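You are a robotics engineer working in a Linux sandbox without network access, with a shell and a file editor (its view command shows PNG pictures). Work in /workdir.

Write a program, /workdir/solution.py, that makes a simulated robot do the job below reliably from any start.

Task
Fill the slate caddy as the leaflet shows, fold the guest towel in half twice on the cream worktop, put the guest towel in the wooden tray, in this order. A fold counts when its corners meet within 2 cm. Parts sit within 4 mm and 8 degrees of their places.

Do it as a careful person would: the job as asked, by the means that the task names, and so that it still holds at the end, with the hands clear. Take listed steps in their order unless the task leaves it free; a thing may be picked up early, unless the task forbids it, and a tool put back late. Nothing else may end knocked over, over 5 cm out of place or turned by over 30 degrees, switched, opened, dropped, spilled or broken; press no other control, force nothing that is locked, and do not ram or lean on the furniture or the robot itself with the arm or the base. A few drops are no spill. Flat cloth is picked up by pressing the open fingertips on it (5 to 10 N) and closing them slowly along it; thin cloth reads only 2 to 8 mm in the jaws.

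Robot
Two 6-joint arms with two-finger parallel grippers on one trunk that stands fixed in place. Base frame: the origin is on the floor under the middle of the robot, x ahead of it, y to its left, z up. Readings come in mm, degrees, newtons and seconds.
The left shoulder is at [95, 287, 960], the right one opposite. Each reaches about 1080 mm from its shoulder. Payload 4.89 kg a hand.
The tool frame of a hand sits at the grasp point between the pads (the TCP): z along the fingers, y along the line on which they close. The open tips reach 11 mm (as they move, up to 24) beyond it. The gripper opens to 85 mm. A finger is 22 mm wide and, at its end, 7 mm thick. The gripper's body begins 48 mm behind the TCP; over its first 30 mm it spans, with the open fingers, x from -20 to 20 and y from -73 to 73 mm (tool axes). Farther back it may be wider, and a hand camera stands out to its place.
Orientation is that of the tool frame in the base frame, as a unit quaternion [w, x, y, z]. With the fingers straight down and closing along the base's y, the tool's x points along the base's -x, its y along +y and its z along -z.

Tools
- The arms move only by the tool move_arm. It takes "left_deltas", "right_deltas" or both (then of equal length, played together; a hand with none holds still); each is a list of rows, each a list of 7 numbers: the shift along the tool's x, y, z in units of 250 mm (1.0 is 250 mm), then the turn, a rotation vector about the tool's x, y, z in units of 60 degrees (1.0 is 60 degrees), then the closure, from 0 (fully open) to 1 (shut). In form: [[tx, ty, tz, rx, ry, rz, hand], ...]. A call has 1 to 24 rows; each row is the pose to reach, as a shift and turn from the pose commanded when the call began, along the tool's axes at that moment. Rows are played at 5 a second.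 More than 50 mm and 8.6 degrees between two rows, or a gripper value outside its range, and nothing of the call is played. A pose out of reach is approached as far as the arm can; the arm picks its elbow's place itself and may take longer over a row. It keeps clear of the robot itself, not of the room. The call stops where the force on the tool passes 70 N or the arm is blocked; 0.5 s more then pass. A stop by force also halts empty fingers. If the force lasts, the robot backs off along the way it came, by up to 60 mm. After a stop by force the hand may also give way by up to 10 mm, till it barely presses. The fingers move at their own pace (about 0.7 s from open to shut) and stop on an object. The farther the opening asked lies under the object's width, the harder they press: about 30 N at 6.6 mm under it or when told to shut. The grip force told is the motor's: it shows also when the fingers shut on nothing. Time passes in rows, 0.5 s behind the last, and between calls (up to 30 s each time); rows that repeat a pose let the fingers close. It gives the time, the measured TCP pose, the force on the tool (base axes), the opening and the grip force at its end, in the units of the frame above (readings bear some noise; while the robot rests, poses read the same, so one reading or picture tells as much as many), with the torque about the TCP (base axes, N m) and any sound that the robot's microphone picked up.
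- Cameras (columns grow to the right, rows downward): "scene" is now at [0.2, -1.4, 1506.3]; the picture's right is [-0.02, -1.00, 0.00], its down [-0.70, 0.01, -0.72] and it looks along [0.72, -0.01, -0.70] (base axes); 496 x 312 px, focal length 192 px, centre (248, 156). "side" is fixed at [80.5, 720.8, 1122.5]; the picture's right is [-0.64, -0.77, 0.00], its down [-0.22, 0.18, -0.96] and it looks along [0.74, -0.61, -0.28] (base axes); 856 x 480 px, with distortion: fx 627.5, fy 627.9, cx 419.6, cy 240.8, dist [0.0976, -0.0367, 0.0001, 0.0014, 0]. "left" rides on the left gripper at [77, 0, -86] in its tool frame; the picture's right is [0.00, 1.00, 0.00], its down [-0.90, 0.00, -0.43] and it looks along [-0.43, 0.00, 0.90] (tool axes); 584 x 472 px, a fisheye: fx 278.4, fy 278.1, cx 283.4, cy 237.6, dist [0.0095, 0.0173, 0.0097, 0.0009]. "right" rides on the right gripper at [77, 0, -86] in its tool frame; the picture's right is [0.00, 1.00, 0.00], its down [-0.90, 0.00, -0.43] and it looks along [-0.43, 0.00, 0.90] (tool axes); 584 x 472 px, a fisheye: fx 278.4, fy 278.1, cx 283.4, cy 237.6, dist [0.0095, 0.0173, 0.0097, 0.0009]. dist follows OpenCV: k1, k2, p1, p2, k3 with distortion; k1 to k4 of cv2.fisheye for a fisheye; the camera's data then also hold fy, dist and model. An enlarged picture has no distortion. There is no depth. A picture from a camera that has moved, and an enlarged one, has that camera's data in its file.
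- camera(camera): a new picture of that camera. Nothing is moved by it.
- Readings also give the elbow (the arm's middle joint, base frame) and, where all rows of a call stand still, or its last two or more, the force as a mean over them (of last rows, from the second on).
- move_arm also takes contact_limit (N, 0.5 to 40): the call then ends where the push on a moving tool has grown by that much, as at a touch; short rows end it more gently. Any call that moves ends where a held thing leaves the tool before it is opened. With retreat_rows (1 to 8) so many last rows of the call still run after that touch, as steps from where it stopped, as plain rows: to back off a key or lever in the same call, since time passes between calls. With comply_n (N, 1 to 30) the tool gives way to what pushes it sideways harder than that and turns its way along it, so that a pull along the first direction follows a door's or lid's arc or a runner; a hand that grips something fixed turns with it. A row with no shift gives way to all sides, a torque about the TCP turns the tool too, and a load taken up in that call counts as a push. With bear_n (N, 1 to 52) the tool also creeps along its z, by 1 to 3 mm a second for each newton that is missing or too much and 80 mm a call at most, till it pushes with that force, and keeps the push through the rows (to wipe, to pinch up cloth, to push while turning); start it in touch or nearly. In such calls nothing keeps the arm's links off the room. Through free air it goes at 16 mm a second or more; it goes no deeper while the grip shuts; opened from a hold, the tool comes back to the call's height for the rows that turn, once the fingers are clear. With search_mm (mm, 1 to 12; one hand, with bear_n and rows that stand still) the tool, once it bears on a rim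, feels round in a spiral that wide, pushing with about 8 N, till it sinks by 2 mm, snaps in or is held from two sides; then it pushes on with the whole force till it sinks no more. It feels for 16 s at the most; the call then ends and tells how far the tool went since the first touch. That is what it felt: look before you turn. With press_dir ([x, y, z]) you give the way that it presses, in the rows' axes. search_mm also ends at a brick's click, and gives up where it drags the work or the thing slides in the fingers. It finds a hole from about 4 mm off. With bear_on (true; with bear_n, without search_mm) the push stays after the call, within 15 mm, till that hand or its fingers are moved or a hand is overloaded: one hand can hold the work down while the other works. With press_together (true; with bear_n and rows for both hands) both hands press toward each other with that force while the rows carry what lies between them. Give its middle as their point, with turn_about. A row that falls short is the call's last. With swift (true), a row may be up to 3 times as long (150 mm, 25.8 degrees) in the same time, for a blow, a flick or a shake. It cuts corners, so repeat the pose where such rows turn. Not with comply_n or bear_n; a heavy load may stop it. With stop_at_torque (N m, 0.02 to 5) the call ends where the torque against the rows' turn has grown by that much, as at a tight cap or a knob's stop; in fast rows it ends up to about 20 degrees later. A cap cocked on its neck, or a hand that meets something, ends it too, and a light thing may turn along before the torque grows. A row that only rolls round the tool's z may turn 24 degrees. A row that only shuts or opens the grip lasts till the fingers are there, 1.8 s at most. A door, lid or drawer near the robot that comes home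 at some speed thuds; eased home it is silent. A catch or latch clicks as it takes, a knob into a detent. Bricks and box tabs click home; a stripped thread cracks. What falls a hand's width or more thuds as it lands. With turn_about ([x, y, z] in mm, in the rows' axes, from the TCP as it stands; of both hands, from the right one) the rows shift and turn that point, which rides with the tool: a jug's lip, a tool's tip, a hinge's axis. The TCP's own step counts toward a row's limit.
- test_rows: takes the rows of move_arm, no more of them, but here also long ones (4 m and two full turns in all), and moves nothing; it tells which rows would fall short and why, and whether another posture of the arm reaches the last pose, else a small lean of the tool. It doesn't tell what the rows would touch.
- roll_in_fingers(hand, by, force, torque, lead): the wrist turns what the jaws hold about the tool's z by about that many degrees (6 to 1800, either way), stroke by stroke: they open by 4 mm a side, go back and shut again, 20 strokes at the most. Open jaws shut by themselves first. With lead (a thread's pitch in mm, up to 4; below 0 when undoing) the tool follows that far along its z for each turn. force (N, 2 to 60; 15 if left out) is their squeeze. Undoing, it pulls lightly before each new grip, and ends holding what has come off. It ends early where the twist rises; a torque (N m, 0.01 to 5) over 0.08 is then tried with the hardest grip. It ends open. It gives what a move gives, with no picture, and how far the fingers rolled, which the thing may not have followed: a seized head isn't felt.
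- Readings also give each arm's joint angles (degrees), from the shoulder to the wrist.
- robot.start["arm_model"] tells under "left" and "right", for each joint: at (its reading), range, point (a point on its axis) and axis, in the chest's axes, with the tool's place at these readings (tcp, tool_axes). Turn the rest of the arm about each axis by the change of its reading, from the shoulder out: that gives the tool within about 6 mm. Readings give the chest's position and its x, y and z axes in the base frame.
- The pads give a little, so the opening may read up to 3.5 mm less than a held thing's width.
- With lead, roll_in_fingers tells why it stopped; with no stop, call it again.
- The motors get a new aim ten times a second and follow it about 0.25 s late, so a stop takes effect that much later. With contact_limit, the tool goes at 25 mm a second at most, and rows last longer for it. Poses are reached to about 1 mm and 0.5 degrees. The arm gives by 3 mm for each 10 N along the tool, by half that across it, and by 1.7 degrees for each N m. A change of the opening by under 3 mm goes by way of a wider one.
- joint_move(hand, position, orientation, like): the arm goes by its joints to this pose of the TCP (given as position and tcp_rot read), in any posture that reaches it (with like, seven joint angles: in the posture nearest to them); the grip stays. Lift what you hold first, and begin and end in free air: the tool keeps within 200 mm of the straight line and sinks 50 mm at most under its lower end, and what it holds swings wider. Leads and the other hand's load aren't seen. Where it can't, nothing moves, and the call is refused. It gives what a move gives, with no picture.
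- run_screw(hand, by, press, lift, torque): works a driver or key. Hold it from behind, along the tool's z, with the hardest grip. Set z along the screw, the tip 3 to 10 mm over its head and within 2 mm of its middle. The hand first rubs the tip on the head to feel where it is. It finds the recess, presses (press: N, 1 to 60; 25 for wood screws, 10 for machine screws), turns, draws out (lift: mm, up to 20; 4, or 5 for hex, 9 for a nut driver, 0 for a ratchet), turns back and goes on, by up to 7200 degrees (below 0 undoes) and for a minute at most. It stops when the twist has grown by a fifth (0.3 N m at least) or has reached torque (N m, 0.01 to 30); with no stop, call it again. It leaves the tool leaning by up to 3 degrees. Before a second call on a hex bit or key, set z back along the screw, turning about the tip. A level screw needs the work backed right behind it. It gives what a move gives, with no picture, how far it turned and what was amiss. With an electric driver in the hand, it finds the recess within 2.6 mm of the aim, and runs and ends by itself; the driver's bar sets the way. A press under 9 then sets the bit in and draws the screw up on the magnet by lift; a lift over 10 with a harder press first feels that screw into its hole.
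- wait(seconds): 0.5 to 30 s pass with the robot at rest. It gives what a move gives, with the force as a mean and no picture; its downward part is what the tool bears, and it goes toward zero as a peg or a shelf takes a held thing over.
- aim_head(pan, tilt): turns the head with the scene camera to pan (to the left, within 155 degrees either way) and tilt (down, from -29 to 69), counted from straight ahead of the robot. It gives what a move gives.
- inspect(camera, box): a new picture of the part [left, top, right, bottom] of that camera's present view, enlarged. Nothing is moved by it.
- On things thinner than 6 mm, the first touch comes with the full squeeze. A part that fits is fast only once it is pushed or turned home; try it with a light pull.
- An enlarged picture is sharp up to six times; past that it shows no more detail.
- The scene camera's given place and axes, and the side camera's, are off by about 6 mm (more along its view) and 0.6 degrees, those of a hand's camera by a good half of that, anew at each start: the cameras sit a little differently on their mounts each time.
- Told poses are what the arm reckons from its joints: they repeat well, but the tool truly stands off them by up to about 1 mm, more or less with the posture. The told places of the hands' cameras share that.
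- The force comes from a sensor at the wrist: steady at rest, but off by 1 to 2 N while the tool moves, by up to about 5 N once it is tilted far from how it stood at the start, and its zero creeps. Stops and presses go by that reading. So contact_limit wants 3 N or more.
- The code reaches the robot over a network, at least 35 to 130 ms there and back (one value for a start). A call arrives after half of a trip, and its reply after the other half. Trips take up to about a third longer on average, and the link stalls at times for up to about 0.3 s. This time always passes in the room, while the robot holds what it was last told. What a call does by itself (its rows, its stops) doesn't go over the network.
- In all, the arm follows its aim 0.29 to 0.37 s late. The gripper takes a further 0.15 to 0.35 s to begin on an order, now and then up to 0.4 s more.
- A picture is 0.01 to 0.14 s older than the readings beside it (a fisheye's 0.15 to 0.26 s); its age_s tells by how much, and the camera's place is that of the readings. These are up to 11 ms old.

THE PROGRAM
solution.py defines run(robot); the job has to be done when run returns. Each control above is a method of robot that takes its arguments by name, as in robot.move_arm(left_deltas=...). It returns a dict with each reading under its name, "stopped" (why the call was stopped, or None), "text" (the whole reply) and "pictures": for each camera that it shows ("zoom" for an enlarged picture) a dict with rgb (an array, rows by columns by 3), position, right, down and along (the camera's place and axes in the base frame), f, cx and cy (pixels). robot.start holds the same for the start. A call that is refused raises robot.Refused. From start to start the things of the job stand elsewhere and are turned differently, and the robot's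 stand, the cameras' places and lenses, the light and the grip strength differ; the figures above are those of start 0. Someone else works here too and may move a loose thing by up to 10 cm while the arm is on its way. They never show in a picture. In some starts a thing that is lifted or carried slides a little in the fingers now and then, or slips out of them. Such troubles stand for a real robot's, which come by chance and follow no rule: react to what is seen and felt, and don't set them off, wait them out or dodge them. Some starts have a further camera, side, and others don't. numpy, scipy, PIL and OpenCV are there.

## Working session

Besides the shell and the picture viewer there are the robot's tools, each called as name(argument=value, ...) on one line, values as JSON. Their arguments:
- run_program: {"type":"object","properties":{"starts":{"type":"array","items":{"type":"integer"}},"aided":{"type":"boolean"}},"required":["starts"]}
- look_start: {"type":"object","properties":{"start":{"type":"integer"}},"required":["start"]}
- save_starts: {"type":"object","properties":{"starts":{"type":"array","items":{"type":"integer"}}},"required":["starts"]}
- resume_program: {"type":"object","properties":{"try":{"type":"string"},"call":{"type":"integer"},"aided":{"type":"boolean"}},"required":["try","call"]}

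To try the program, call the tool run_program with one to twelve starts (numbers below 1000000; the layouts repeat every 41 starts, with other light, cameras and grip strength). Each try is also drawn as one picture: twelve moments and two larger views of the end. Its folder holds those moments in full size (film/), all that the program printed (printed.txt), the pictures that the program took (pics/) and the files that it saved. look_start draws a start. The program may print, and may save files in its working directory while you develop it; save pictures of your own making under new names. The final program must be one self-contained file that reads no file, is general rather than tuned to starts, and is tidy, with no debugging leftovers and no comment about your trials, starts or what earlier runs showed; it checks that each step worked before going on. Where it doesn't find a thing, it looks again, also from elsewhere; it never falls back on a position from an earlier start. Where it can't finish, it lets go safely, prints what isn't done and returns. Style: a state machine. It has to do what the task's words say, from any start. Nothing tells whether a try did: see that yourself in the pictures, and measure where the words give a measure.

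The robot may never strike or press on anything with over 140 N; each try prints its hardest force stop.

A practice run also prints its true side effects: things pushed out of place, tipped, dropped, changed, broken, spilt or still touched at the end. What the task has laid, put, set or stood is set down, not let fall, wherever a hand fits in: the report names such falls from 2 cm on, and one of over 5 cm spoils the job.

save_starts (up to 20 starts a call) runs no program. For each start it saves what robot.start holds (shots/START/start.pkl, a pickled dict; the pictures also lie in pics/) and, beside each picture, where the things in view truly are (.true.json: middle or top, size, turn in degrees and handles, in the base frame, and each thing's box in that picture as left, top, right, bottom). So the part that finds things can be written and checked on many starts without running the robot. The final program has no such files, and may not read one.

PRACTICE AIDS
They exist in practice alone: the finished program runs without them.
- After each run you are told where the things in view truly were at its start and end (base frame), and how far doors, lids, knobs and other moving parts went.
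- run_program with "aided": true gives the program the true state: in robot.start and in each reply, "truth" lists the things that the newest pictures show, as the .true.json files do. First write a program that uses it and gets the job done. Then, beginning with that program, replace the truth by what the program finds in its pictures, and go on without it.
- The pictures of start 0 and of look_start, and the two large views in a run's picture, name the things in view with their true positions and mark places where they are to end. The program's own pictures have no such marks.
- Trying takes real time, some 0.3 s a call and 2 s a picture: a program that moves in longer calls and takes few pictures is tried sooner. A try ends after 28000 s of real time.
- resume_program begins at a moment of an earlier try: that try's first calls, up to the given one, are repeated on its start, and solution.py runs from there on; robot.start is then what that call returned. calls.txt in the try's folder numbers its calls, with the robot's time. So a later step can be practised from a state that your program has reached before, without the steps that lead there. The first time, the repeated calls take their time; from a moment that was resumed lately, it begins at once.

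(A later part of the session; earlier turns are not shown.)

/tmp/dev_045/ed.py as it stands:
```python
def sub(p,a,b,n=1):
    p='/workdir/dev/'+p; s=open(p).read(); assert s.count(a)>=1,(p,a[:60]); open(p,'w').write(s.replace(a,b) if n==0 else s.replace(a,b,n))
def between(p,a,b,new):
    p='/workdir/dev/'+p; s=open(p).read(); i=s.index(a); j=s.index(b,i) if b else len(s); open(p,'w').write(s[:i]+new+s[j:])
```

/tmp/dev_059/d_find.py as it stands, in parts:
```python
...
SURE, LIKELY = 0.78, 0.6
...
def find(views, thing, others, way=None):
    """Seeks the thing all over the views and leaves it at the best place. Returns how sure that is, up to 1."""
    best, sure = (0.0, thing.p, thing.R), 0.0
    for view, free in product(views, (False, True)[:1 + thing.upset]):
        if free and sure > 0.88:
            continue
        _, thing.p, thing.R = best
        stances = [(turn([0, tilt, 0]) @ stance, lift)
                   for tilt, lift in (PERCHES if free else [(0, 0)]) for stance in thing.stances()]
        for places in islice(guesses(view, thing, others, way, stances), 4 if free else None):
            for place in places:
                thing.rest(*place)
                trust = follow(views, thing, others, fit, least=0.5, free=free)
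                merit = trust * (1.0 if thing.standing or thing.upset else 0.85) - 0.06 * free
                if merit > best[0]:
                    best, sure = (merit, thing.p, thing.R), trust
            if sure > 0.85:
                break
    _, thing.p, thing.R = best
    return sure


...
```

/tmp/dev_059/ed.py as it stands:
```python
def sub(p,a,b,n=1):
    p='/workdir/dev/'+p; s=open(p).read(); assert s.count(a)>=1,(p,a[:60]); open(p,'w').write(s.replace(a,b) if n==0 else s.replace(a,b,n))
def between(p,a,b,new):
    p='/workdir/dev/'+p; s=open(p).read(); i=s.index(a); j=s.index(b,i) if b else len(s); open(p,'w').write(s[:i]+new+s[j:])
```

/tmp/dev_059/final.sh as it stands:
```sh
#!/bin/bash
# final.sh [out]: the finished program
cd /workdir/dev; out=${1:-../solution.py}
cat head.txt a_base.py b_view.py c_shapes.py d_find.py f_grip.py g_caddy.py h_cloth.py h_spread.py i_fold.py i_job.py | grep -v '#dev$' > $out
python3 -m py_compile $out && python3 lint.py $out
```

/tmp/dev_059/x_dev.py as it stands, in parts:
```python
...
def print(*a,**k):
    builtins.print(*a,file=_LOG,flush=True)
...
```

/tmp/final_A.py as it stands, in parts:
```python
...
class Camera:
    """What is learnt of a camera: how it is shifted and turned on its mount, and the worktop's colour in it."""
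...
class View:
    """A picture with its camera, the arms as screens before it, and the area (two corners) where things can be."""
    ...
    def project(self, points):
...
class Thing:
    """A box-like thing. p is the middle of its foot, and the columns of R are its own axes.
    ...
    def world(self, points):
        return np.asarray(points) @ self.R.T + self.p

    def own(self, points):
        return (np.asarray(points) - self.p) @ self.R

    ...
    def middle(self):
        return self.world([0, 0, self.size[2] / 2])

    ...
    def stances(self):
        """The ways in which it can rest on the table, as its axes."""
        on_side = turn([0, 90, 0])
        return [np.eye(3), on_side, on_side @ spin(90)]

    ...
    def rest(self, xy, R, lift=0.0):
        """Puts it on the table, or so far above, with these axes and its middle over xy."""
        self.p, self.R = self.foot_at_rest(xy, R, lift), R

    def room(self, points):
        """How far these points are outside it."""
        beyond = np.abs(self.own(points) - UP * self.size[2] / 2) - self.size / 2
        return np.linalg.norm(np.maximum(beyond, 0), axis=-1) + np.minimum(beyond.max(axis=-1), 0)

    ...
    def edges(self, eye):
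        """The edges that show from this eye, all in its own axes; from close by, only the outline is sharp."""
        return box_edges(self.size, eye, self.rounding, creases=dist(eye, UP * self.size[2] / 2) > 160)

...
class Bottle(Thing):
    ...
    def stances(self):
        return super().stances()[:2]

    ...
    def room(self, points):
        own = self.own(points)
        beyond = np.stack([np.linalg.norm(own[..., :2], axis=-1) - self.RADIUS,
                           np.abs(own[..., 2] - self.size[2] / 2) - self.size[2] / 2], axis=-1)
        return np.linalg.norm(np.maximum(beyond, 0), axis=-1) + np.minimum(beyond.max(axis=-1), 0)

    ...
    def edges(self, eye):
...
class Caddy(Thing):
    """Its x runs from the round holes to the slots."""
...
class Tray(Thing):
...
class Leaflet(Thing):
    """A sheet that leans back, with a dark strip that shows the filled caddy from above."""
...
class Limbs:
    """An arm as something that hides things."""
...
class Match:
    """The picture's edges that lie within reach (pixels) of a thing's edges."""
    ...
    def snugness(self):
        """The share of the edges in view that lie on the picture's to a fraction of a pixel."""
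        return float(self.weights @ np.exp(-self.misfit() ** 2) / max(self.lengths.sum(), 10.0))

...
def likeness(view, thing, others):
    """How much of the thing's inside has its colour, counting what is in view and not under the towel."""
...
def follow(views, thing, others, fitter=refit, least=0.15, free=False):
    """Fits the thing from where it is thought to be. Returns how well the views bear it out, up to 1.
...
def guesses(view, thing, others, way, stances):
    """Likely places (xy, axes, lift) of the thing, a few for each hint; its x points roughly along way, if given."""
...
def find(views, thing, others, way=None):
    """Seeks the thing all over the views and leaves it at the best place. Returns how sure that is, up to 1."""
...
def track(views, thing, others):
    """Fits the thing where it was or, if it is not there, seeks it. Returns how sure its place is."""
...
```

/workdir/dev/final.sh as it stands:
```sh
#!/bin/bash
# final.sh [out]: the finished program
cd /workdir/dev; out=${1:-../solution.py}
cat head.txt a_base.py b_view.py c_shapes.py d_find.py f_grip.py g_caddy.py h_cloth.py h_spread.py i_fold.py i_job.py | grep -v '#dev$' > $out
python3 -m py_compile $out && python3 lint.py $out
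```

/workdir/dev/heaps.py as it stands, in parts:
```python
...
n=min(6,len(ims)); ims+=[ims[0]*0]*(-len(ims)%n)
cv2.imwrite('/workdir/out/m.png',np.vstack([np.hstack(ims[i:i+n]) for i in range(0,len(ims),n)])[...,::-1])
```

```bash
cd /workdir; cat runs/066_start112/log.txt; cp /tmp/final_A.py solution.py
```

```text
[0 0s] STATE survey
[6 5s] coarse caddy 1.00 e[3.23 -7.75 0.00] y-0.5
[6 5s] coarse tray 1.00 @[772.5 -442.7 751.0]
[6 5s] STATE calibrate_hands
[18 23s] cal left [-0.38 -2.49 -5.28 -0.18 0.23 -0.22] [1.00 1.00 1.00 1.00] e[-0.50 -0.34 0.00] y0.1
[18 23s] cal right [-3.14 -2.06 -1.03 -0.21 0.00 -0.09] [1.00 1.00 1.00 1.00] @[770.2 -434.5 751.0]
[18 23s] front 595.9
[18 23s] STATE calibrate_head
[22 29s] cal head [-4.07 -2.72 -1.03 -0.24 -0.18 -0.06] [0.99 1.00 1.00]
[23 29s] leaflet e[-2.37 -0.08 -0.50] y-0.3 [shower gel lotion conditioner shampoo] [1.00 1.00 1.00 0.99]
[23 29s]  part dental kit 0.99 e[0.77 -0.19 0.50] y1.1
[23 29s]  part shower gel 0.90 e[0.04 -1.55 0.00]
[23 29s]  part lotion 0.91 e[0.43 -0.87 0.00]
[23 29s]  part conditioner 0.92 e[1.23 0.02 0.00]
[23 29s]  part shampoo 0.88 e[-1.14 -1.27 0.00]
[23 29s]  part soap 0.84 e[-146.0 -106.5 0.00] y-48.0
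[23 29s] STATE choose_part
[23 29s] STATE pick_part
[23 29s] end 30.1
```

```bash
cd /workdir; cat dev/vv.py; cat > /tmp/soap2.py <<'E'
import sys, json, importlib.util, time, pickle
import numpy as np, cv2
from PIL import Image
def load(path):
    spec=importlib.util.spec_from_file_location('sol',path); m=importlib.util.module_from_spec(spec); spec.loader.exec_module(m); return m
S=load('/tmp/final_A.py')
d=pickle.load(open('/workdir/runs/066_start112/v001.pkl','rb'))
print(d['tag'])
cam=S.Camera(); cam.error,cam.white=d['error'],d['white']
v=S.View.__new__(S.View); vars(v).update(d['view']); v.camera=cam; v.smooth=cv2.GaussianBlur(v.rgb.astype(np.float32),(0,0),0.7)
v.screens=[]
for p,r in d['screens']:
    L=S.Limbs.__new__(S.Limbs); L.p,L.radii=p,r; v.screens.append(L)
known=[]
for t in (S.Caddy(),S.Tray(),S.Leaflet()):
    t.p,t.R=d['things'][t.name]; known.append(t)
parts=[S.Thing("dental kit",(18,30,85),0.5),*map(S.Bottle,("shower gel","lotion","conditioner","shampoo")),S.Thing("soap",(24,46,60),1.5)]
for p in parts:
    tr=S.track([v],p,known); print(p.name,round(tr,2),p.middle.round(),p.standing); known.append(p)
soap=parts[-1]; others=known[:-1]
img=cv2.resize(v.rgb,None,fx=3,fy=3,interpolation=cv2.INTER_CUBIC)
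def draw(t,c):
    m=S.Match(v,t,1.5,others)
    for q in v.project(t.world(m.points)): cv2.circle(img,tuple(((q+0.5)*3).astype(int)),1,c,-1)
draw(soap,(255,0,0))
soap.p=None
for places in S.guesses(v,soap,others,None,[(s,0) for s in soap.stances()]):
    row=[]
    for pl in places:
        soap.rest(*pl); tr=S.follow([v],soap,others,S.fit,least=0.5)
        m=S.Match(v,soap,1.5,others)
        row.append((round(tr,2),tuple(soap.middle.round().astype(int).tolist()),bool(soap.standing),round(float(m.share_in_view),2),round(m.snugness(),2),round(S.likeness(v,soap,others),2),round(float(min(o.room(soap.world(soap.edges(soap.own(v.origin))[:,:3])).min() for o in others)),1)))
    print(sorted(row,reverse=True)[:2])
Image.fromarray(img[300:936,700:1700]).save('/workdir/out/m.png')
E
python3 /tmp/soap2.py
```

```text
# helpers to replay views saved by Spy.keep
import sys,time,os; sys.path.insert(0,'/workdir/dev')
from ld import *
_files=['a_base.py','b_view.py','c_shapes.py','d_find.py','f_grip.py','g_caddy.py']+sorted(os.path.basename(f) for f in glob.glob('/workdir/dev/[hi]_*.py'))
NS=load(*_files); NS['note']=lambda *a:None
globals().update(NS)
def mkthing(n):
    return {'dental kit':lambda:Thing('dental kit',(18,30,85),0.5),'soap':lambda:Thing('soap',(24,46,60),1.5),'caddy':Caddy,'tray':Tray,'leaflet':Leaflet}.get(n,lambda:Bottle(n))()
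def loadv(f):
    d=pickle.load(open(f,'rb')); v=View.__new__(View); vars(v).update(d['view']); c=Camera(); c.error=d['error']; c.white=d['white']; v.camera=c
    v.smooth=cv2.GaussianBlur(v.rgb.astype(np.float32),(0,0),0.7); v.screens=[]
    for p,r in d['screens']:
        L=Limbs.__new__(Limbs); L.p,L.radii=p,r; v.screens.append(L)
    T={}
    for n,(p,R) in d['things'].items():
        T[n]=mkthing(n); T[n].p,T[n].R=p,R
    return v,T,d
def draw(V,ths,k=2,others=None,col=(255,0,0)):
    im=cv2.resize(V.rgb,None,fx=k,fy=k,interpolation=cv2.INTER_CUBIC)
    for t in ths:
        if t.p is None: continue
        P=t.world(t.edges(t.own(V.origin))[:,:3]); H=hidden(V,P,t,others or [])
        for u,h in zip(V.project(P),H):
            if abs(u).max()<3000: cv2.circle(im,tuple(np.round(((u+0.5)*k-0.5)*16).astype(int)),12,(0,160,255) if h else col,-1,cv2.LINE_AA,4)
    return im
def dots(im,V,P,k=2,col=(255,0,0),r=3):
    for u in V.project(np.atleast_2d(P)):
        if abs(u).max()<3000: cv2.circle(im,tuple(np.round(((u+0.5)*k-0.5)*16).astype(int)),int(16*r),col,-1,cv2.LINE_AA,4)
    return im
parts
dental kit 0.99 [634. 349. 782.] True
shower gel 0.9 [831. 399. 780.] True
lotion 0.91 [781. 322. 780.] True
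conditioner 0.92 [705. 318. 780.] True
shampoo 0.88 [965. 302. 780.] True
soap 0.84 [660. 361. 770.] True
[(0.83, (805, 466, 770), True, 1.0, 0.69, 0.97, 34.4), (0.83, (805, 465, 770), True, 1.0, 0.7, 0.97, 34.4)]
[(0.83, (805, 466, 770), True, 1.0, 0.69, 0.97, 34.4), (0.83, (805, 465, 770), True, 1.0, 0.7, 0.97, 34.4)]
[(0.43, (972, 106, 752), False, 0.64, 0.24, 0.97, -7.5), (0.41, (936, 76, 763), False, 0.92, 0.33, 0.97, 0.1)]
[(0.58, (725, 299, 770), True, 0.73, 0.46, 0.87, -0.3), (0.58, (725, 299, 770), True, 0.73, 0.45, 0.87, -0.3)]
[(0.39, (985, 312, 763), False, 0.29, 0.03, 0.5, -7.1), (0.33, (991, 312, 763), False, 0.28, 0.09, 0.5, -11.6)]
[(0.57, (713, -299, 763), False, 1.0, 0.24, 0.87, 30.9), (0.54, (715, -302, 763), False, 1.0, 0.23, 0.97, 29.8)]
[(0.98, (664, 362, 763), False, 0.51, 0.22, 0.5, -8.3), (0.84, (660, 361, 770), True, 0.47, 0.0, 0.5, -8.1)]
[(0.19, (1125, -272, 763), False, 0.59, 0.13, 0.96, 2.9), (0.18, (1115, -267, 770), True, 0.62, 0.1, 0.96, -1.0)]
```

View /workdir/out/m.png

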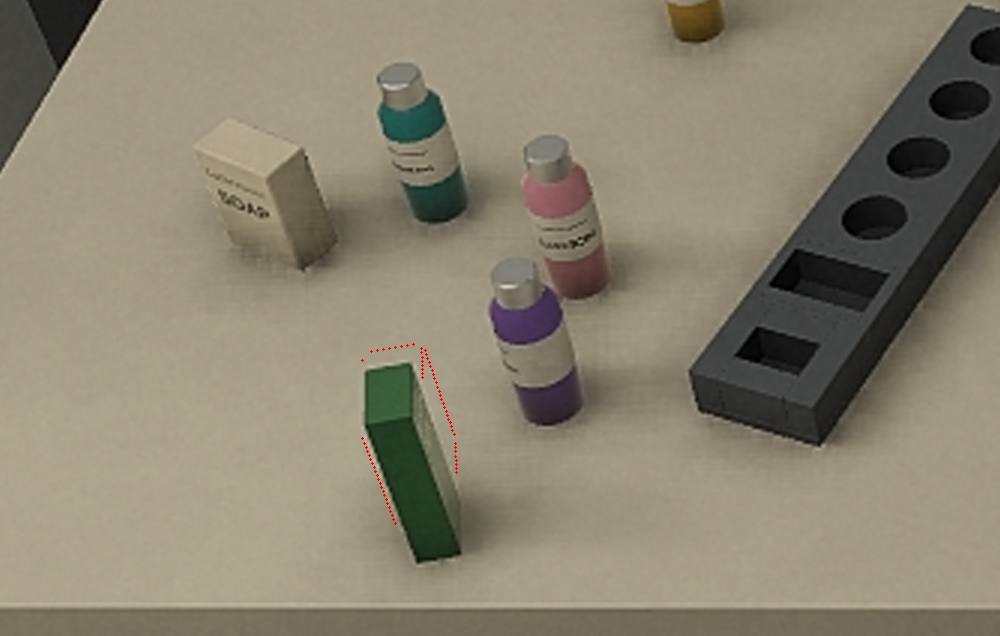

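```bash
cd /workdir; cp -r dev /tmp/dev_065; cd dev; python3 - <<'E'
from ed import *
sub('d_find.py','''                merit = trust * (1.0 if thing.standing or thing.upset else 0.85) - 0.06 * free
''','''                merit = trust * (1.0 if thing.standing or thing.upset else 0.85) - 0.06 * free
                if trust > LIKELY:
                    merit += 0.25 * np.mean([Match(each, thing, 1.5, others).snugness() for each in views])
''')
E
./final.sh /tmp/final_B.py; nproc; cd ..; cat > /tmp/lsv.py <<'E'
import glob,pickle,collections
c=collections.Counter(); out=[]
for f in sorted(glob.glob('/workdir/runs/0[3-6]*/v*.pkl')):
    try: d=pickle.load(open(f,'rb'))
    except Exception as e: continue
    t=d['tag'].split()[0]; c[t]+=1
    if t in('stock','parts','inspect','around'): out.append((f,d['tag']))
print(c); pickle.dump(out,open('/tmp/stock_list.pkl','wb'))
E
python3 /tmp/lsv.py; ls shots | wc -l; ls shots/0
```

```text
UNUSED local find_top view 575
UNUSED local edges eye 692
UNUSED local edges eye 716
lines 2613 long []
2
Counter({'hang': 3863, 'insert': 1295, 'stock': 1097, 'heap': 460, 'hover': 328, 'spread': 220, 'lying': 220, 'around': 162, 'sheet1': 130, 'sheet2': 117, 'inspect': 106, 'set': 88, 'laid': 66, 'down': 62, 'in': 58, 'over': 53, 'drop': 46, 'top': 37, 'scan': 26, 'seek': 25, 'sheet0': 5, 'flat': 5, 'sheet': 2, 'close': 1, 'parts': 1})
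60
pics
start.pkl
```

```bash
cd /workdir; cat > /tmp/rank.py <<'E'
import sys, importlib.util, time, pickle, glob, os
import numpy as np, cv2
cv2.setNumThreads(1)
def load(path):
    spec=importlib.util.spec_from_file_location('sol',path); m=importlib.util.module_from_spec(spec); spec.loader.exec_module(m); return m
S=load(sys.argv[1]); out=open(sys.argv[2],'w')
L=pickle.load(open('/tmp/stock_list.pkl','rb')); seen=set(); files=[]
for f,tag in L[::-1]:
    pass
for f,tag in L:
    k=f.split('/')[3].split('_')[1]
    if tag in('stock','parts') and (k,f.split('/')[3][:2]) not in seen: seen.add((k,f.split('/')[3][:2])); files.append(f)
print(len(files),file=out,flush=True)
TN={'soap':'guest soap','dental kit':'dental kit'}
for f in files:
    d=pickle.load(open(f,'rb'))
    cam=S.Camera(); cam.error,cam.white=d['error'],d['white']
    v=S.View.__new__(S.View); vars(v).update(d['view']); v.camera=cam; v.smooth=cv2.GaussianBlur(v.rgb.astype(np.float32),(0,0),0.7)
    v.screens=[]
    for p,r in d['screens']:
        Lb=S.Limbs.__new__(S.Limbs); Lb.p,Lb.radii=p,r; v.screens.append(Lb)
    known=[]
    for t in (S.Caddy(),S.Tray(),S.Leaflet()):
        if t.name in d['things']: t.p,t.R=d['things'][t.name]
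        else: S.find([v],t,known)
        if t.p is not None: known.append(t)
    parts=[S.Thing("dental kit",(18,30,85),0.5),*map(S.Bottle,("shower gel","lotion","conditioner","shampoo")),S.Thing("soap",(24,46,60),1.5)]
    row=[]
    for p in parts:
        T=d['truth'].get(TN.get(p.name,'mini '+p.name))
        if T is None: row.append('?'); continue
        if known[0].room(np.array(T['centre'])-[0,0,25])<0:
            p.rest(np.array(T['centre'][:2]),known[0].R,6); known.append(p); row.append('in'); continue
        tr=S.track([v],p,known)
        if tr<S.LIKELY: row.append(f'NONE({p.name})'); continue
        known.append(p); e=np.linalg.norm(p.middle-T['centre'])
        row.append(f'{e:.0f}' if e<8 else f'BAD({p.name} {e:.0f} t{tr:.2f})')
    print(f[14:],*row,file=out,flush=True)
E
export OMP_NUM_THREADS=1 OPENBLAS_NUM_THREADS=1; (timeout 560 python3 /tmp/rank.py /tmp/final_A.py /tmp/rankA.txt &  timeout 560 python3 /tmp/rank.py /tmp/final_B.py /tmp/rankB.txt; wait); wc -l /tmp/rank?.txt; head -3 /tmp/rankA.txt; echo A; grep -E 'BAD|NONE' /tmp/rankA.txt; echo B; grep -E 'BAD|NONE' /tmp/rankB.txt
```

```text
  89 /tmp/rankA.txt
  89 /tmp/rankB.txt
 178 total
88
031_start0/v001.pkl 1 1 2 2 1 0
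031_start1/v001.pkl 2 1 1 1 1 1
A
034_start15/v003.pkl NONE(dental kit) 1 2 2 1 2
034_start19/v003.pkl NONE(dental kit) 2 2 2 2 1
041_start0/v001.pkl BAD(dental kit 45 t0.94) 1 1 2 1 0
055_start41/v001.pkl BAD(dental kit 45 t0.64) 1 1 1 1 1
059_start70/v008.pkl in in BAD(lotion 24 t0.63) 1 1 in
066_start112/v001.pkl 1 2 1 1 2 BAD(soap 181 t0.84)
B
034_start15/v003.pkl NONE(dental kit) 1 2 2 1 2
034_start19/v003.pkl NONE(dental kit) 2 2 2 2 1
041_start0/v001.pkl BAD(dental kit 45 t0.94) 1 1 2 1 0
055_start41/v001.pkl BAD(dental kit 29 t0.62) 1 1 1 1 1
059_start70/v008.pkl in in BAD(lotion 24 t0.63) 1 1 in
```

```bash
cd /workdir; dev/final.sh; cmp solution.py /tmp/final_B.py && echo same
```

```text
UNUSED local find_top view 575
UNUSED local edges eye 692
UNUSED local edges eye 716
lines 2613 long []
same
```

run_program(starts=[114,115,116,117,118,119,120,121,122,123,124,125])

```text
start 114: the program ran to its end; ended at 462 s after 283 calls; force stops 0; side effects: none; picture: runs/067_start114/film.png
truly, at the start (base frame, mm): slate caddy middle [770.0, 177.0, 753.0], turned -92.0 degrees; mini shampoo middle [716.0, 263.0, 780.0], turned -134.0 degrees; mini conditioner middle [885.0, 283.0, 780.0], turned 155.0 degrees; mini lotion middle [930.0, 103.0, 780.0], turned -143.0 degrees; mini shower gel middle [783.0, 282.0, 780.0], turned -104.0 degrees; guest soap middle [698.0, 401.0, 770.0], turned 64.0 degrees; dental kit middle [790.0, 385.0, 782.0], turned -134.0 degrees; guest towel middle [739.0, -110.0, 761.0], its own corners [[788.0, -34.0, 743.0], [686.0, -124.0, 743.0], [650.0, -208.0, 748.0], [822.0, -82.0, 744.0]], 26% lying open; cream worktop top [955.0, -100.0, 740.0], turned -90.0 degrees; towel tray top [770.0, -435.0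, 746.0], turned -90.0 degrees
truly, at the end (base frame, mm): slate caddy middle [770.0, 177.0, 753.0], turned -92.0 degrees; mini shampoo middle [661.0, 180.0, 786.0], turned -150.0 degrees; mini conditioner middle [704.0, 179.0, 786.0], turned 139.0 degrees; mini lotion middle [749.0, 178.0, 786.0], turned -142.0 degrees; mini shower gel middle [793.0, 176.0, 786.0], turned -120.0 degrees; guest soap middle [835.0, 175.0, 776.0], turned 88.0 degrees; dental kit middle [881.0, 175.0, 788.0], turned -92.0 degrees; guest towel middle [773.0, -431.0, 758.0], its own corners [[671.0, -372.0, 755.0], [668.0, -374.0, 749.0], [671.0, -376.0, 767.0], [673.0, -366.0, 761.0]], 26% lying open; cream worktop top [955.0, -100.0, 740.0], turned -90.0 degrees; towel tray top [770.0, -435.0, 746.0], turned -90.0 degrees

start 115: the program ran to its end; ended at 484 s after 284 calls; force stops 0; side effects: none; picture: runs/067_start115/film.png
truly, at the start (base frame, mm): slate caddy middle [865.0, 250.0, 753.0], turned -85.0 degrees; mini shampoo middle [781.0, 453.0, 780.0], turned 115.0 degrees; mini conditioner middle [769.0, 70.0, 780.0], turned -31.0 degrees; mini lotion middle [776.0, 146.0, 780.0], turned -9.0 degrees; mini shower gel middle [936.0, 355.0, 780.0], turned 176.0 degrees; guest soap middle [868.0, 430.0, 770.0], turned -156.0 degrees; dental kit middle [808.0, 390.0, 782.0], turned -166.0 degrees; guest towel middle [870.0, -55.0, 762.0], its own corners [[890.0, 27.0, 743.0], [831.0, -94.0, 743.0], [830.0, -177.0, 747.0], [937.0, 4.0, 744.0]], 26% lying open; cream worktop top [1005.0, -50.0, 740.0], turned -90.0 degrees; towel tray top [820.0, -385.0, 746.0], turned -90.0 degrees; wooden tray middle [820.0, -385.0, 751.0], turned -90.0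 degrees
truly, at the end (base frame, mm): slate caddy middle [865.0, 250.0, 753.0], turned -85.0 degrees; mini shampoo middle [756.0, 241.0, 786.0], turned 91.0 degrees; mini conditioner middle [800.0, 244.0, 786.0], turned -24.0 degrees; mini lotion middle [844.0, 248.0, 786.0], turned 11.0 degrees; mini shower gel middle [887.0, 251.0, 786.0], turned 173.0 degrees; guest soap middle [930.0, 255.0, 776.0], turned -86.0 degrees; dental kit middle [976.0, 259.0, 788.0], turned -84.0 degrees; guest towel middle [822.0, -383.0, 759.0], its own corners [[722.0, -325.0, 755.0], [715.0, -328.0, 749.0], [716.0, -333.0, 766.0], [720.0, -320.0, 761.0]], 27% lying open; cream worktop top [1005.0, -50.0, 740.0], turned -90.0 degrees; towel tray top [820.0, -385.0, 746.0], turned -90.0 degrees

start 116: the program ran to its end; ended at 674 s after 395 calls; force stops 0; side effects: none; picture: runs/067_start116/film.png
truly, at the start (base frame, mm): slate caddy middle [802.0, 391.0, 753.0], turned 89.0 degrees; mini shampoo middle [750.0, 512.0, 780.0], turned 83.0 degrees; mini conditioner middle [871.0, 488.0, 780.0], turned 133.0 degrees; mini lotion middle [698.0, 464.0, 780.0], turned -98.0 degrees; mini shower gel middle [680.0, 633.0, 780.0], turned -6.0 degrees; guest soap middle [870.0, 238.0, 770.0], turned -37.0 degrees; dental kit middle [883.0, 574.0, 782.0], turned -167.0 degrees; guest towel middle [860.0, 46.0, 762.0], its own corners [[901.0, 128.0, 743.0], [808.0, 24.0, 743.0], [783.0, -58.0, 749.0], [942.0, 80.0, 744.0]], 26% lying open; towel tray top [770.0, -235.0, 746.0], turned -90.0 degrees; wooden tray middle [770.0, -235.0, 751.0], turned -90.0 degrees
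truly, at the end (base frame, mm): slate caddy middle [802.0, 391.0, 753.0], turned 89.0 degrees; mini shampoo middle [912.0, 388.0, 786.0], turned 82.0 degrees; mini conditioner middle [868.0, 389.0, 786.0], turned 133.0 degrees; mini lotion middle [825.0, 391.0, 786.0], turned -114.0 degrees; mini shower gel middle [781.0, 392.0, 786.0], turned 59.0 degrees; guest soap middle [737.0, 392.0, 776.0], turned -91.0 degrees; dental kit middle [692.0, 392.0, 788.0], turned 90.0 degrees; guest towel middle [767.0, -228.0, 759.0], its own corners [[668.0, -166.0, 749.0], [675.0, -157.0, 754.0], [669.0, -160.0, 759.0], [666.0, -172.0, 770.0]], 26% lying open; cream worktop top [955.0, 100.0, 740.0], turned -90.0 degrees; towel tray top [770.0, -235.0, 746.0], turned -90.0 degrees
carry_part: stopped in row 8 (left hand): the held thing left the tool; the commanded pose is now the measured one

start 117: the program ran to its end; ended at 902 s after 471 calls; force stops 0; side effects: none; picture: runs/067_start117/film.png
truly, at the start (base frame, mm): slate caddy middle [770.0, 275.0, 753.0], turned -90.0 degrees; mini shampoo middle [759.0, 347.0, 780.0], turned 3.0 degrees; mini conditioner middle [737.0, 428.0, 780.0], turned -171.0 degrees; mini lotion middle [740.0, 485.0, 780.0], turned 6.0 degrees; mini shower gel middle [802.0, 210.0, 780.0], turned -65.0 degrees; guest soap middle [782.0, 135.0, 770.0], turned 1.0 degrees; dental kit middle [894.0, 336.0, 782.0], turned -96.0 degrees; guest towel middle [777.0, -33.0, 763.0], its own corners [[789.0, 52.0, 743.0], [739.0, -72.0, 743.0], [757.0, -175.0, 756.0], [833.0, 28.0, 744.0]], 25% lying open; cream worktop top [955.0, 0.0, 740.0], turned -90.0 degrees; towel tray top [770.0, -335.0, 746.0], turned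 -90.0 degrees; wooden tray middle [770.0, -335.0, 751.0], turned -90.0 degrees
truly, at the end (base frame, mm): slate caddy middle [770.0, 275.0, 753.0], turned -90.0 degrees; mini shampoo middle [661.0, 275.0, 786.0], turned -27.0 degrees; mini conditioner middle [704.0, 275.0, 786.0], turned 174.0 degrees; mini lotion middle [749.0, 274.0, 786.0], turned -38.0 degrees; mini shower gel middle [793.0, 275.0, 786.0], turned -65.0 degrees; guest soap middle [835.0, 275.0, 776.0], turned 90.0 degrees; dental kit middle [881.0, 275.0, 788.0], turned -90.0 degrees; guest towel middle [781.0, -30.0, 754.0], its own corners [[785.0, -133.0, 743.0], [640.0, -8.0, 749.0], [678.0, 94.0, 753.0], [840.0, -38.0, 742.0]], 38% lying open; cream worktop top [955.0, 0.0, 740.0], turned -90.0 degrees; towel tray top [770.0, -335.0, 746.0], turned -90.0 degrees
Not done: the towel is not folded twice; the towel is not in the tray.

start 118: the program ran to its end; ended at 553 s after 316 calls; force stops 0; side effects: none; picture: runs/067_start118/film.png
truly, at the start (base frame, mm): slate caddy middle [773.0, 243.0, 753.0], turned 92.0 degrees; mini shampoo middle [717.0, 436.0, 780.0], turned 140.0 degrees; mini conditioner middle [743.0, 522.0, 780.0], turned 175.0 degrees; mini lotion middle [814.0, 436.0, 780.0], turned -38.0 degrees; mini shower gel middle [761.0, 612.0, 780.0], turned -86.0 degrees; guest soap middle [927.0, 340.0, 770.0], turned -162.0 degrees; dental kit middle [963.0, 547.0, 782.0], turned 5.0 degrees; guest towel middle [759.0, 0.0, 761.0], its own corners [[821.0, 61.0, 743.0], [706.0, -6.0, 743.0], [659.0, -82.0, 746.0], [856.0, 8.0, 743.0]], 26% lying open; cream worktop top [955.0, 50.0, 740.0], turned -90.0 degrees; towel tray top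 [770.0, -285.0, 746.0], turned -90.0 degrees; wooden tray middle [770.0, -285.0, 751.0], turned -90.0 degrees
truly, at the end (base frame, mm): slate caddy middle [773.0, 243.0, 753.0], turned 92.0 degrees; mini shampoo middle [882.0, 245.0, 786.0], turned 127.0 degrees; mini conditioner middle [839.0, 245.0, 786.0], turned 162.0 degrees; mini lotion middle [794.0, 243.0, 786.0], turned -52.0 degrees; mini shower gel middle [751.0, 242.0, 786.0], turned -115.0 degrees; guest soap middle [708.0, 241.0, 776.0], turned -89.0 degrees; dental kit middle [662.0, 239.0, 788.0], turned 92.0 degrees; guest towel middle [772.0, -283.0, 758.0], its own corners [[667.0, -225.0, 755.0], [666.0, -227.0, 749.0], [673.0, -222.0, 766.0], [673.0, -215.0, 760.0]], 27% lying open; cream worktop top [955.0, 50.0, 740.0], turned -90.0 degrees; towel tray top [770.0, -285.0, 746.0], turned -90.0 degrees

start 119: the program ran to its end; ended at 675 s after 397 calls; force stops 0; side effects: none; picture: runs/067_start119/film.png
truly, at the start (base frame, mm): slate caddy middle [775.0, 200.0, 753.0], turned -90.0 degrees; mini shampoo middle [861.0, 311.0, 780.0], turned -77.0 degrees; mini conditioner middle [785.0, 378.0, 780.0], turned -44.0 degrees; mini lotion middle [720.0, 379.0, 780.0], turned -69.0 degrees; mini shower gel middle [675.0, 460.0, 780.0], turned -113.0 degrees; guest soap middle [870.0, 46.0, 770.0], turned -109.0 degrees; dental kit middle [720.0, 266.0, 782.0], turned -160.0 degrees; guest towel middle [822.0, -151.0, 762.0], its own corners [[820.0, -61.0, 743.0], [789.0, -195.0, 743.0], [819.0, -293.0, 761.0], [874.0, -84.0, 744.0]], 25% lying open; cream worktop top [955.0, -100.0, 740.0], turned -90.0 degrees; towel tray top [770.0, -435.0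, 746.0], turned -90.0 degrees; wooden tray middle [770.0, -435.0, 751.0], turned -90.0 degrees
truly, at the end (base frame, mm): slate caddy middle [775.0, 200.0, 753.0], turned -90.0 degrees; mini shampoo middle [666.0, 200.0, 786.0], turned -93.0 degrees; mini conditioner middle [710.0, 201.0, 786.0], turned -45.0 degrees; mini lotion middle [754.0, 201.0, 786.0], turned -84.0 degrees; mini shower gel middle [798.0, 200.0, 786.0], turned -127.0 degrees; guest soap middle [840.0, 200.0, 776.0], turned -90.0 degrees; dental kit middle [886.0, 200.0, 788.0], turned -91.0 degrees; guest towel middle [770.0, -427.0, 758.0], its own corners [[667.0, -366.0, 755.0], [666.0, -369.0, 749.0], [666.0, -373.0, 766.0], [669.0, -363.0, 761.0]], 27% lying open; cream worktop top [955.0, -100.0, 740.0], turned -90.0 degrees; towel tray top [770.0, -435.0, 746.0], turned -90.0 degrees

start 120: the program ran to its end; ended at 474 s after 278 calls; force stops 0; side effects: none; picture: runs/067_start120/film.png
truly, at the start (base frame, mm): slate caddy middle [789.0, 105.0, 753.0], turned -78.0 degrees; mini shampoo middle [708.0, 423.0, 780.0], turned -170.0 degrees; mini conditioner middle [961.0, 247.0, 780.0], turned -119.0 degrees; mini lotion middle [636.0, 421.0, 780.0], turned 137.0 degrees; mini shower gel middle [624.0, 243.0, 780.0], turned -99.0 degrees; guest soap middle [957.0, 341.0, 770.0], turned 125.0 degrees; dental kit middle [779.0, 358.0, 782.0], turned 59.0 degrees; guest towel middle [771.0, -101.0, 761.0], its own corners [[840.0, -42.0, 743.0], [719.0, -101.0, 743.0], [663.0, -173.0, 748.0], [870.0, -101.0, 743.0]], 26% lying open; cream worktop top [955.0, -100.0, 740.0], turned -90.0 degrees; towel tray top [770.0, -435.0, 746.0], turned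 -90.0 degrees
truly, at the end (base frame, mm): slate caddy middle [789.0, 105.0, 753.0], turned -78.0 degrees; mini shampoo middle [682.0, 82.0, 786.0], turned 156.0 degrees; mini conditioner middle [725.0, 91.0, 786.0], turned -137.0 degrees; mini lotion middle [768.0, 100.0, 786.0], turned 105.0 degrees; mini shower gel middle [810.0, 110.0, 786.0], turned -102.0 degrees; guest soap middle [853.0, 119.0, 776.0], turned 103.0 degrees; dental kit middle [897.0, 128.0, 788.0], turned 103.0 degrees; guest towel middle [777.0, -433.0, 759.0], its own corners [[673.0, -378.0, 755.0], [667.0, -381.0, 749.0], [672.0, -381.0, 767.0], [677.0, -370.0, 760.0]], 26% lying open; cream worktop top [955.0, -100.0, 740.0], turned -90.0 degrees; towel tray top [770.0, -435.0, 746.0], turned -90.0 degrees

start 121: the program ran to its end; ended at 806 s after 448 calls; force stops 0; side effects: none; picture: runs/067_start121/film.png
truly, at the start (base frame, mm): slate caddy middle [811.0, 86.0, 753.0], turned 81.0 degrees; mini shampoo middle [791.0, 177.0, 780.0], turned 51.0 degrees; mini conditioner middle [713.0, 252.0, 780.0], turned 41.0 degrees; mini lotion middle [757.0, 340.0, 780.0], turned 101.0 degrees; mini shower gel middle [821.0, 318.0, 780.0], turned 74.0 degrees; guest soap middle [879.0, 252.0, 770.0], turned 104.0 degrees; dental kit middle [919.0, 172.0, 782.0], turned 95.0 degrees; guest towel middle [794.0, -116.0, 761.0], its own corners [[830.0, -31.0, 743.0], [746.0, -140.0, 743.0], [725.0, -228.0, 750.0], [876.0, -73.0, 744.0]], 26% lying open; cream worktop top [955.0, -100.0, 740.0], turned -90.0 degrees; towel tray top [770.0, -435.0, 746.0], turned -90.0 degrees
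truly, at the end (base frame, mm): slate caddy middle [812.0, 86.0, 753.0], turned 81.0 degrees; mini shampoo middle [920.0, 69.0, 786.0], turned 54.0 degrees; mini conditioner middle [877.0, 76.0, 786.0], turned 28.0 degrees; mini lotion middle [834.0, 83.0, 786.0], turned 92.0 degrees; mini shower gel middle [790.0, 90.0, 786.0], turned -5.0 degrees; guest soap middle [749.0, 97.0, 776.0], turned 81.0 degrees; dental kit middle [703.0, 104.0, 788.0], turned 81.0 degrees; guest towel middle [770.0, -431.0, 759.0], its own corners [[670.0, -374.0, 755.0], [663.0, -377.0, 749.0], [663.0, -383.0, 767.0], [667.0, -370.0, 761.0]], 26% lying open; cream worktop top [955.0, -100.0, 740.0], turned -90.0 degrees; towel tray top [770.0, -435.0, 746.0], turned -90.0 degrees
carry_part: stopped in row 9 (left hand): the held thing left the tool; the commanded pose is now the measured one

start 122: the program ran to its end; ended at 481 s after 283 calls; force stops 0; side effects: none; picture: runs/067_start122/film.png
truly, at the start (base frame, mm): slate caddy middle [819.0, 309.0, 753.0], turned 54.0 degrees; mini shampoo middle [779.0, 537.0, 780.0], turned 14.0 degrees; mini conditioner middle [856.0, 578.0, 780.0], turned 51.0 degrees; mini lotion middle [971.0, 455.0, 780.0], turned -20.0 degrees; mini shower gel middle [674.0, 473.0, 780.0], turned -71.0 degrees; guest soap middle [742.0, 470.0, 770.0], turned 60.0 degrees; dental kit middle [694.0, 553.0, 782.0], turned 53.0 degrees; guest towel middle [806.0, -37.0, 762.0], its own corners [[844.0, 42.0, 743.0], [759.0, -63.0, 743.0], [739.0, -147.0, 743.0], [881.0, 12.0, 743.0]], 26% lying open; cream worktop top [955.0, 50.0, 740.0], turned -90.0 degrees; towel tray top [770.0, -285.0, 746.0], turned -90.0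 degrees
truly, at the end (base frame, mm): slate caddy middle [819.0, 309.0, 753.0], turned 54.0 degrees; mini shampoo middle [908.0, 243.0, 786.0], turned -7.0 degrees; mini conditioner middle [873.0, 270.0, 786.0], turned 29.0 degrees; mini lotion middle [837.0, 295.0, 786.0], turned -56.0 degrees; mini shower gel middle [802.0, 322.0, 786.0], turned -107.0 degrees; guest soap middle [767.0, 347.0, 776.0], turned 53.0 degrees; dental kit middle [730.0, 374.0, 788.0], turned 54.0 degrees; guest towel middle [771.0, -283.0, 759.0], its own corners [[669.0, -231.0, 754.0], [666.0, -234.0, 749.0], [668.0, -228.0, 766.0], [665.0, -224.0, 760.0]], 26% lying open; cream worktop top [955.0, 50.0, 740.0], turned -90.0 degrees; towel tray top [770.0, -285.0, 746.0], turned -90.0 degrees

start 123: the program ran to its end; ended at 1000 s after 626 calls; force stops 0; side effects: none; picture: runs/067_start123/film.png
truly, at the start (base frame, mm): slate caddy middle [807.0, 306.0, 753.0], turned -85.0 degrees; mini shampoo middle [830.0, 526.0, 780.0], turned 172.0 degrees; mini conditioner middle [709.0, 460.0, 780.0], turned 136.0 degrees; mini lotion middle [757.0, 576.0, 780.0], turned -74.0 degrees; mini shower gel middle [936.0, 408.0, 780.0], turned 3.0 degrees; guest soap middle [857.0, 432.0, 770.0], turned -27.0 degrees; dental kit middle [928.0, 143.0, 782.0], turned -108.0 degrees; guest towel middle [853.0, -72.0, 762.0], its own corners [[858.0, 17.0, 743.0], [818.0, -114.0, 743.0], [831.0, -202.0, 752.0], [909.0, -4.0, 744.0]], 25% lying open; cream worktop top [1005.0, 0.0, 740.0], turned -90.0 degrees; towel tray top [820.0, -335.0, 746.0], turned -90.0 degrees
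truly, at the end (base frame, mm): slate caddy middle [807.0, 306.0, 753.0], turned -85.0 degrees; mini shampoo middle [698.0, 295.0, 786.0], turned 162.0 degrees; mini conditioner middle [742.0, 299.0, 786.0], turned 126.0 degrees; mini lotion middle [786.0, 303.0, 786.0], turned -99.0 degrees; mini shower gel middle [829.0, 307.0, 786.0], turned -6.0 degrees; guest soap middle [871.0, 312.0, 776.0], turned -84.0 degrees; dental kit middle [917.0, 315.0, 788.0], turned -84.0 degrees; guest towel middle [820.0, -328.0, 760.0], its own corners [[721.0, -268.0, 755.0], [715.0, -274.0, 749.0], [721.0, -265.0, 769.0], [717.0, -264.0, 761.0]], 26% lying open; cream worktop top [1005.0, 0.0, 740.0], turned -90.0 degrees; towel tray top [820.0, -335.0, 746.0], turned -90.0 degrees
drop_towel: stopped in row 5 (right hand): the held thing left the tool; the commanded pose is now the measured one

start 124: the program ran to its end; ended at 465 s after 273 calls; force stops 0; side effects: none; picture: runs/067_start124/film.png
truly, at the start (base frame, mm): slate caddy middle [806.0, 118.0, 753.0], turned -121.0 degrees; mini shampoo middle [987.0, 254.0, 780.0], turned -167.0 degrees; mini conditioner middle [769.0, 449.0, 780.0], turned -142.0 degrees; mini lotion middle [816.0, 281.0, 780.0], turned -163.0 degrees; mini shower gel middle [779.0, 388.0, 780.0], turned 164.0 degrees; guest soap middle [922.0, 249.0, 770.0], turned -172.0 degrees; dental kit middle [704.0, 403.0, 782.0], turned 63.0 degrees; guest towel middle [768.0, -175.0, 762.0], its own corners [[797.0, -95.0, 743.0], [720.0, -204.0, 743.0], [708.0, -289.0, 745.0], [840.0, -131.0, 744.0]], 26% lying open; cream worktop top [955.0, -100.0, 740.0], turned -90.0 degrees; towel tray top [770.0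, -435.0, 746.0], turned -90.0 degrees; wooden tray middle [770.0, -435.0, 751.0], turned -90.0 degrees
truly, at the end (base frame, mm): slate caddy middle [804.0, 120.0, 753.0], turned -121.0 degrees; mini shampoo middle [711.0, 177.0, 786.0], turned 176.0 degrees; mini conditioner middle [749.0, 155.0, 786.0], turned -172.0 degrees; mini lotion middle [786.0, 132.0, 786.0], turned -179.0 degrees; mini shower gel middle [824.0, 109.0, 786.0], turned 177.0 degrees; guest soap middle [859.0, 87.0, 776.0], turned -120.0 degrees; dental kit middle [900.0, 63.0, 788.0], turned 60.0 degrees; guest towel middle [774.0, -432.0, 758.0], its own corners [[667.0, -378.0, 755.0], [668.0, -377.0, 749.0], [671.0, -381.0, 768.0], [674.0, -368.0, 761.0]], 26% lying open; cream worktop top [955.0, -100.0, 740.0], turned -90.0 degrees; towel tray top [770.0, -435.0, 746.0], turned -90.0 degrees

start 125: the program ran to its end; ended at 537 s after 298 calls; force stops 0; side effects: none; picture: runs/067_start125/film.png
truly, at the start (base frame, mm): slate caddy middle [823.0, 234.0, 753.0], turned 86.0 degrees; mini shampoo middle [941.0, 354.0, 780.0], turned -171.0 degrees; mini conditioner middle [873.0, 422.0, 780.0], turned -3.0 degrees; mini lotion middle [800.0, 318.0, 780.0], turned 171.0 degrees; mini shower gel middle [808.0, 433.0, 780.0], turned -97.0 degrees; guest soap middle [861.0, 316.0, 770.0], turned -177.0 degrees; dental kit middle [766.0, 529.0, 782.0], turned 104.0 degrees; guest towel middle [844.0, -16.0, 761.0], its own corners [[880.0, 69.0, 743.0], [796.0, -40.0, 743.0], [775.0, -128.0, 750.0], [926.0, 27.0, 744.0]], 26% lying open; cream worktop top [1005.0, 0.0, 740.0], turned -90.0 degrees; towel tray top [820.0, -335.0, 746.0], turned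 -90.0 degrees
truly, at the end (base frame, mm): slate caddy middle [823.0, 234.0, 753.0], turned 86.0 degrees; mini shampoo middle [932.0, 228.0, 786.0], turned -175.0 degrees; mini conditioner middle [889.0, 231.0, 786.0], turned -21.0 degrees; mini lotion middle [845.0, 234.0, 786.0], turned 167.0 degrees; mini shower gel middle [801.0, 237.0, 786.0], turned -110.0 degrees; guest soap middle [758.0, 239.0, 776.0], turned -94.0 degrees; dental kit middle [713.0, 243.0, 788.0], turned 86.0 degrees; guest towel middle [824.0, -335.0, 759.0], its own corners [[721.0, -277.0, 755.0], [716.0, -280.0, 749.0], [720.0, -282.0, 766.0], [726.0, -271.0, 760.0]], 27% lying open; cream worktop top [1005.0, 0.0, 740.0], turned -90.0 degrees; towel tray top [820.0, -335.0, 746.0], turned -90.0 degrees
```

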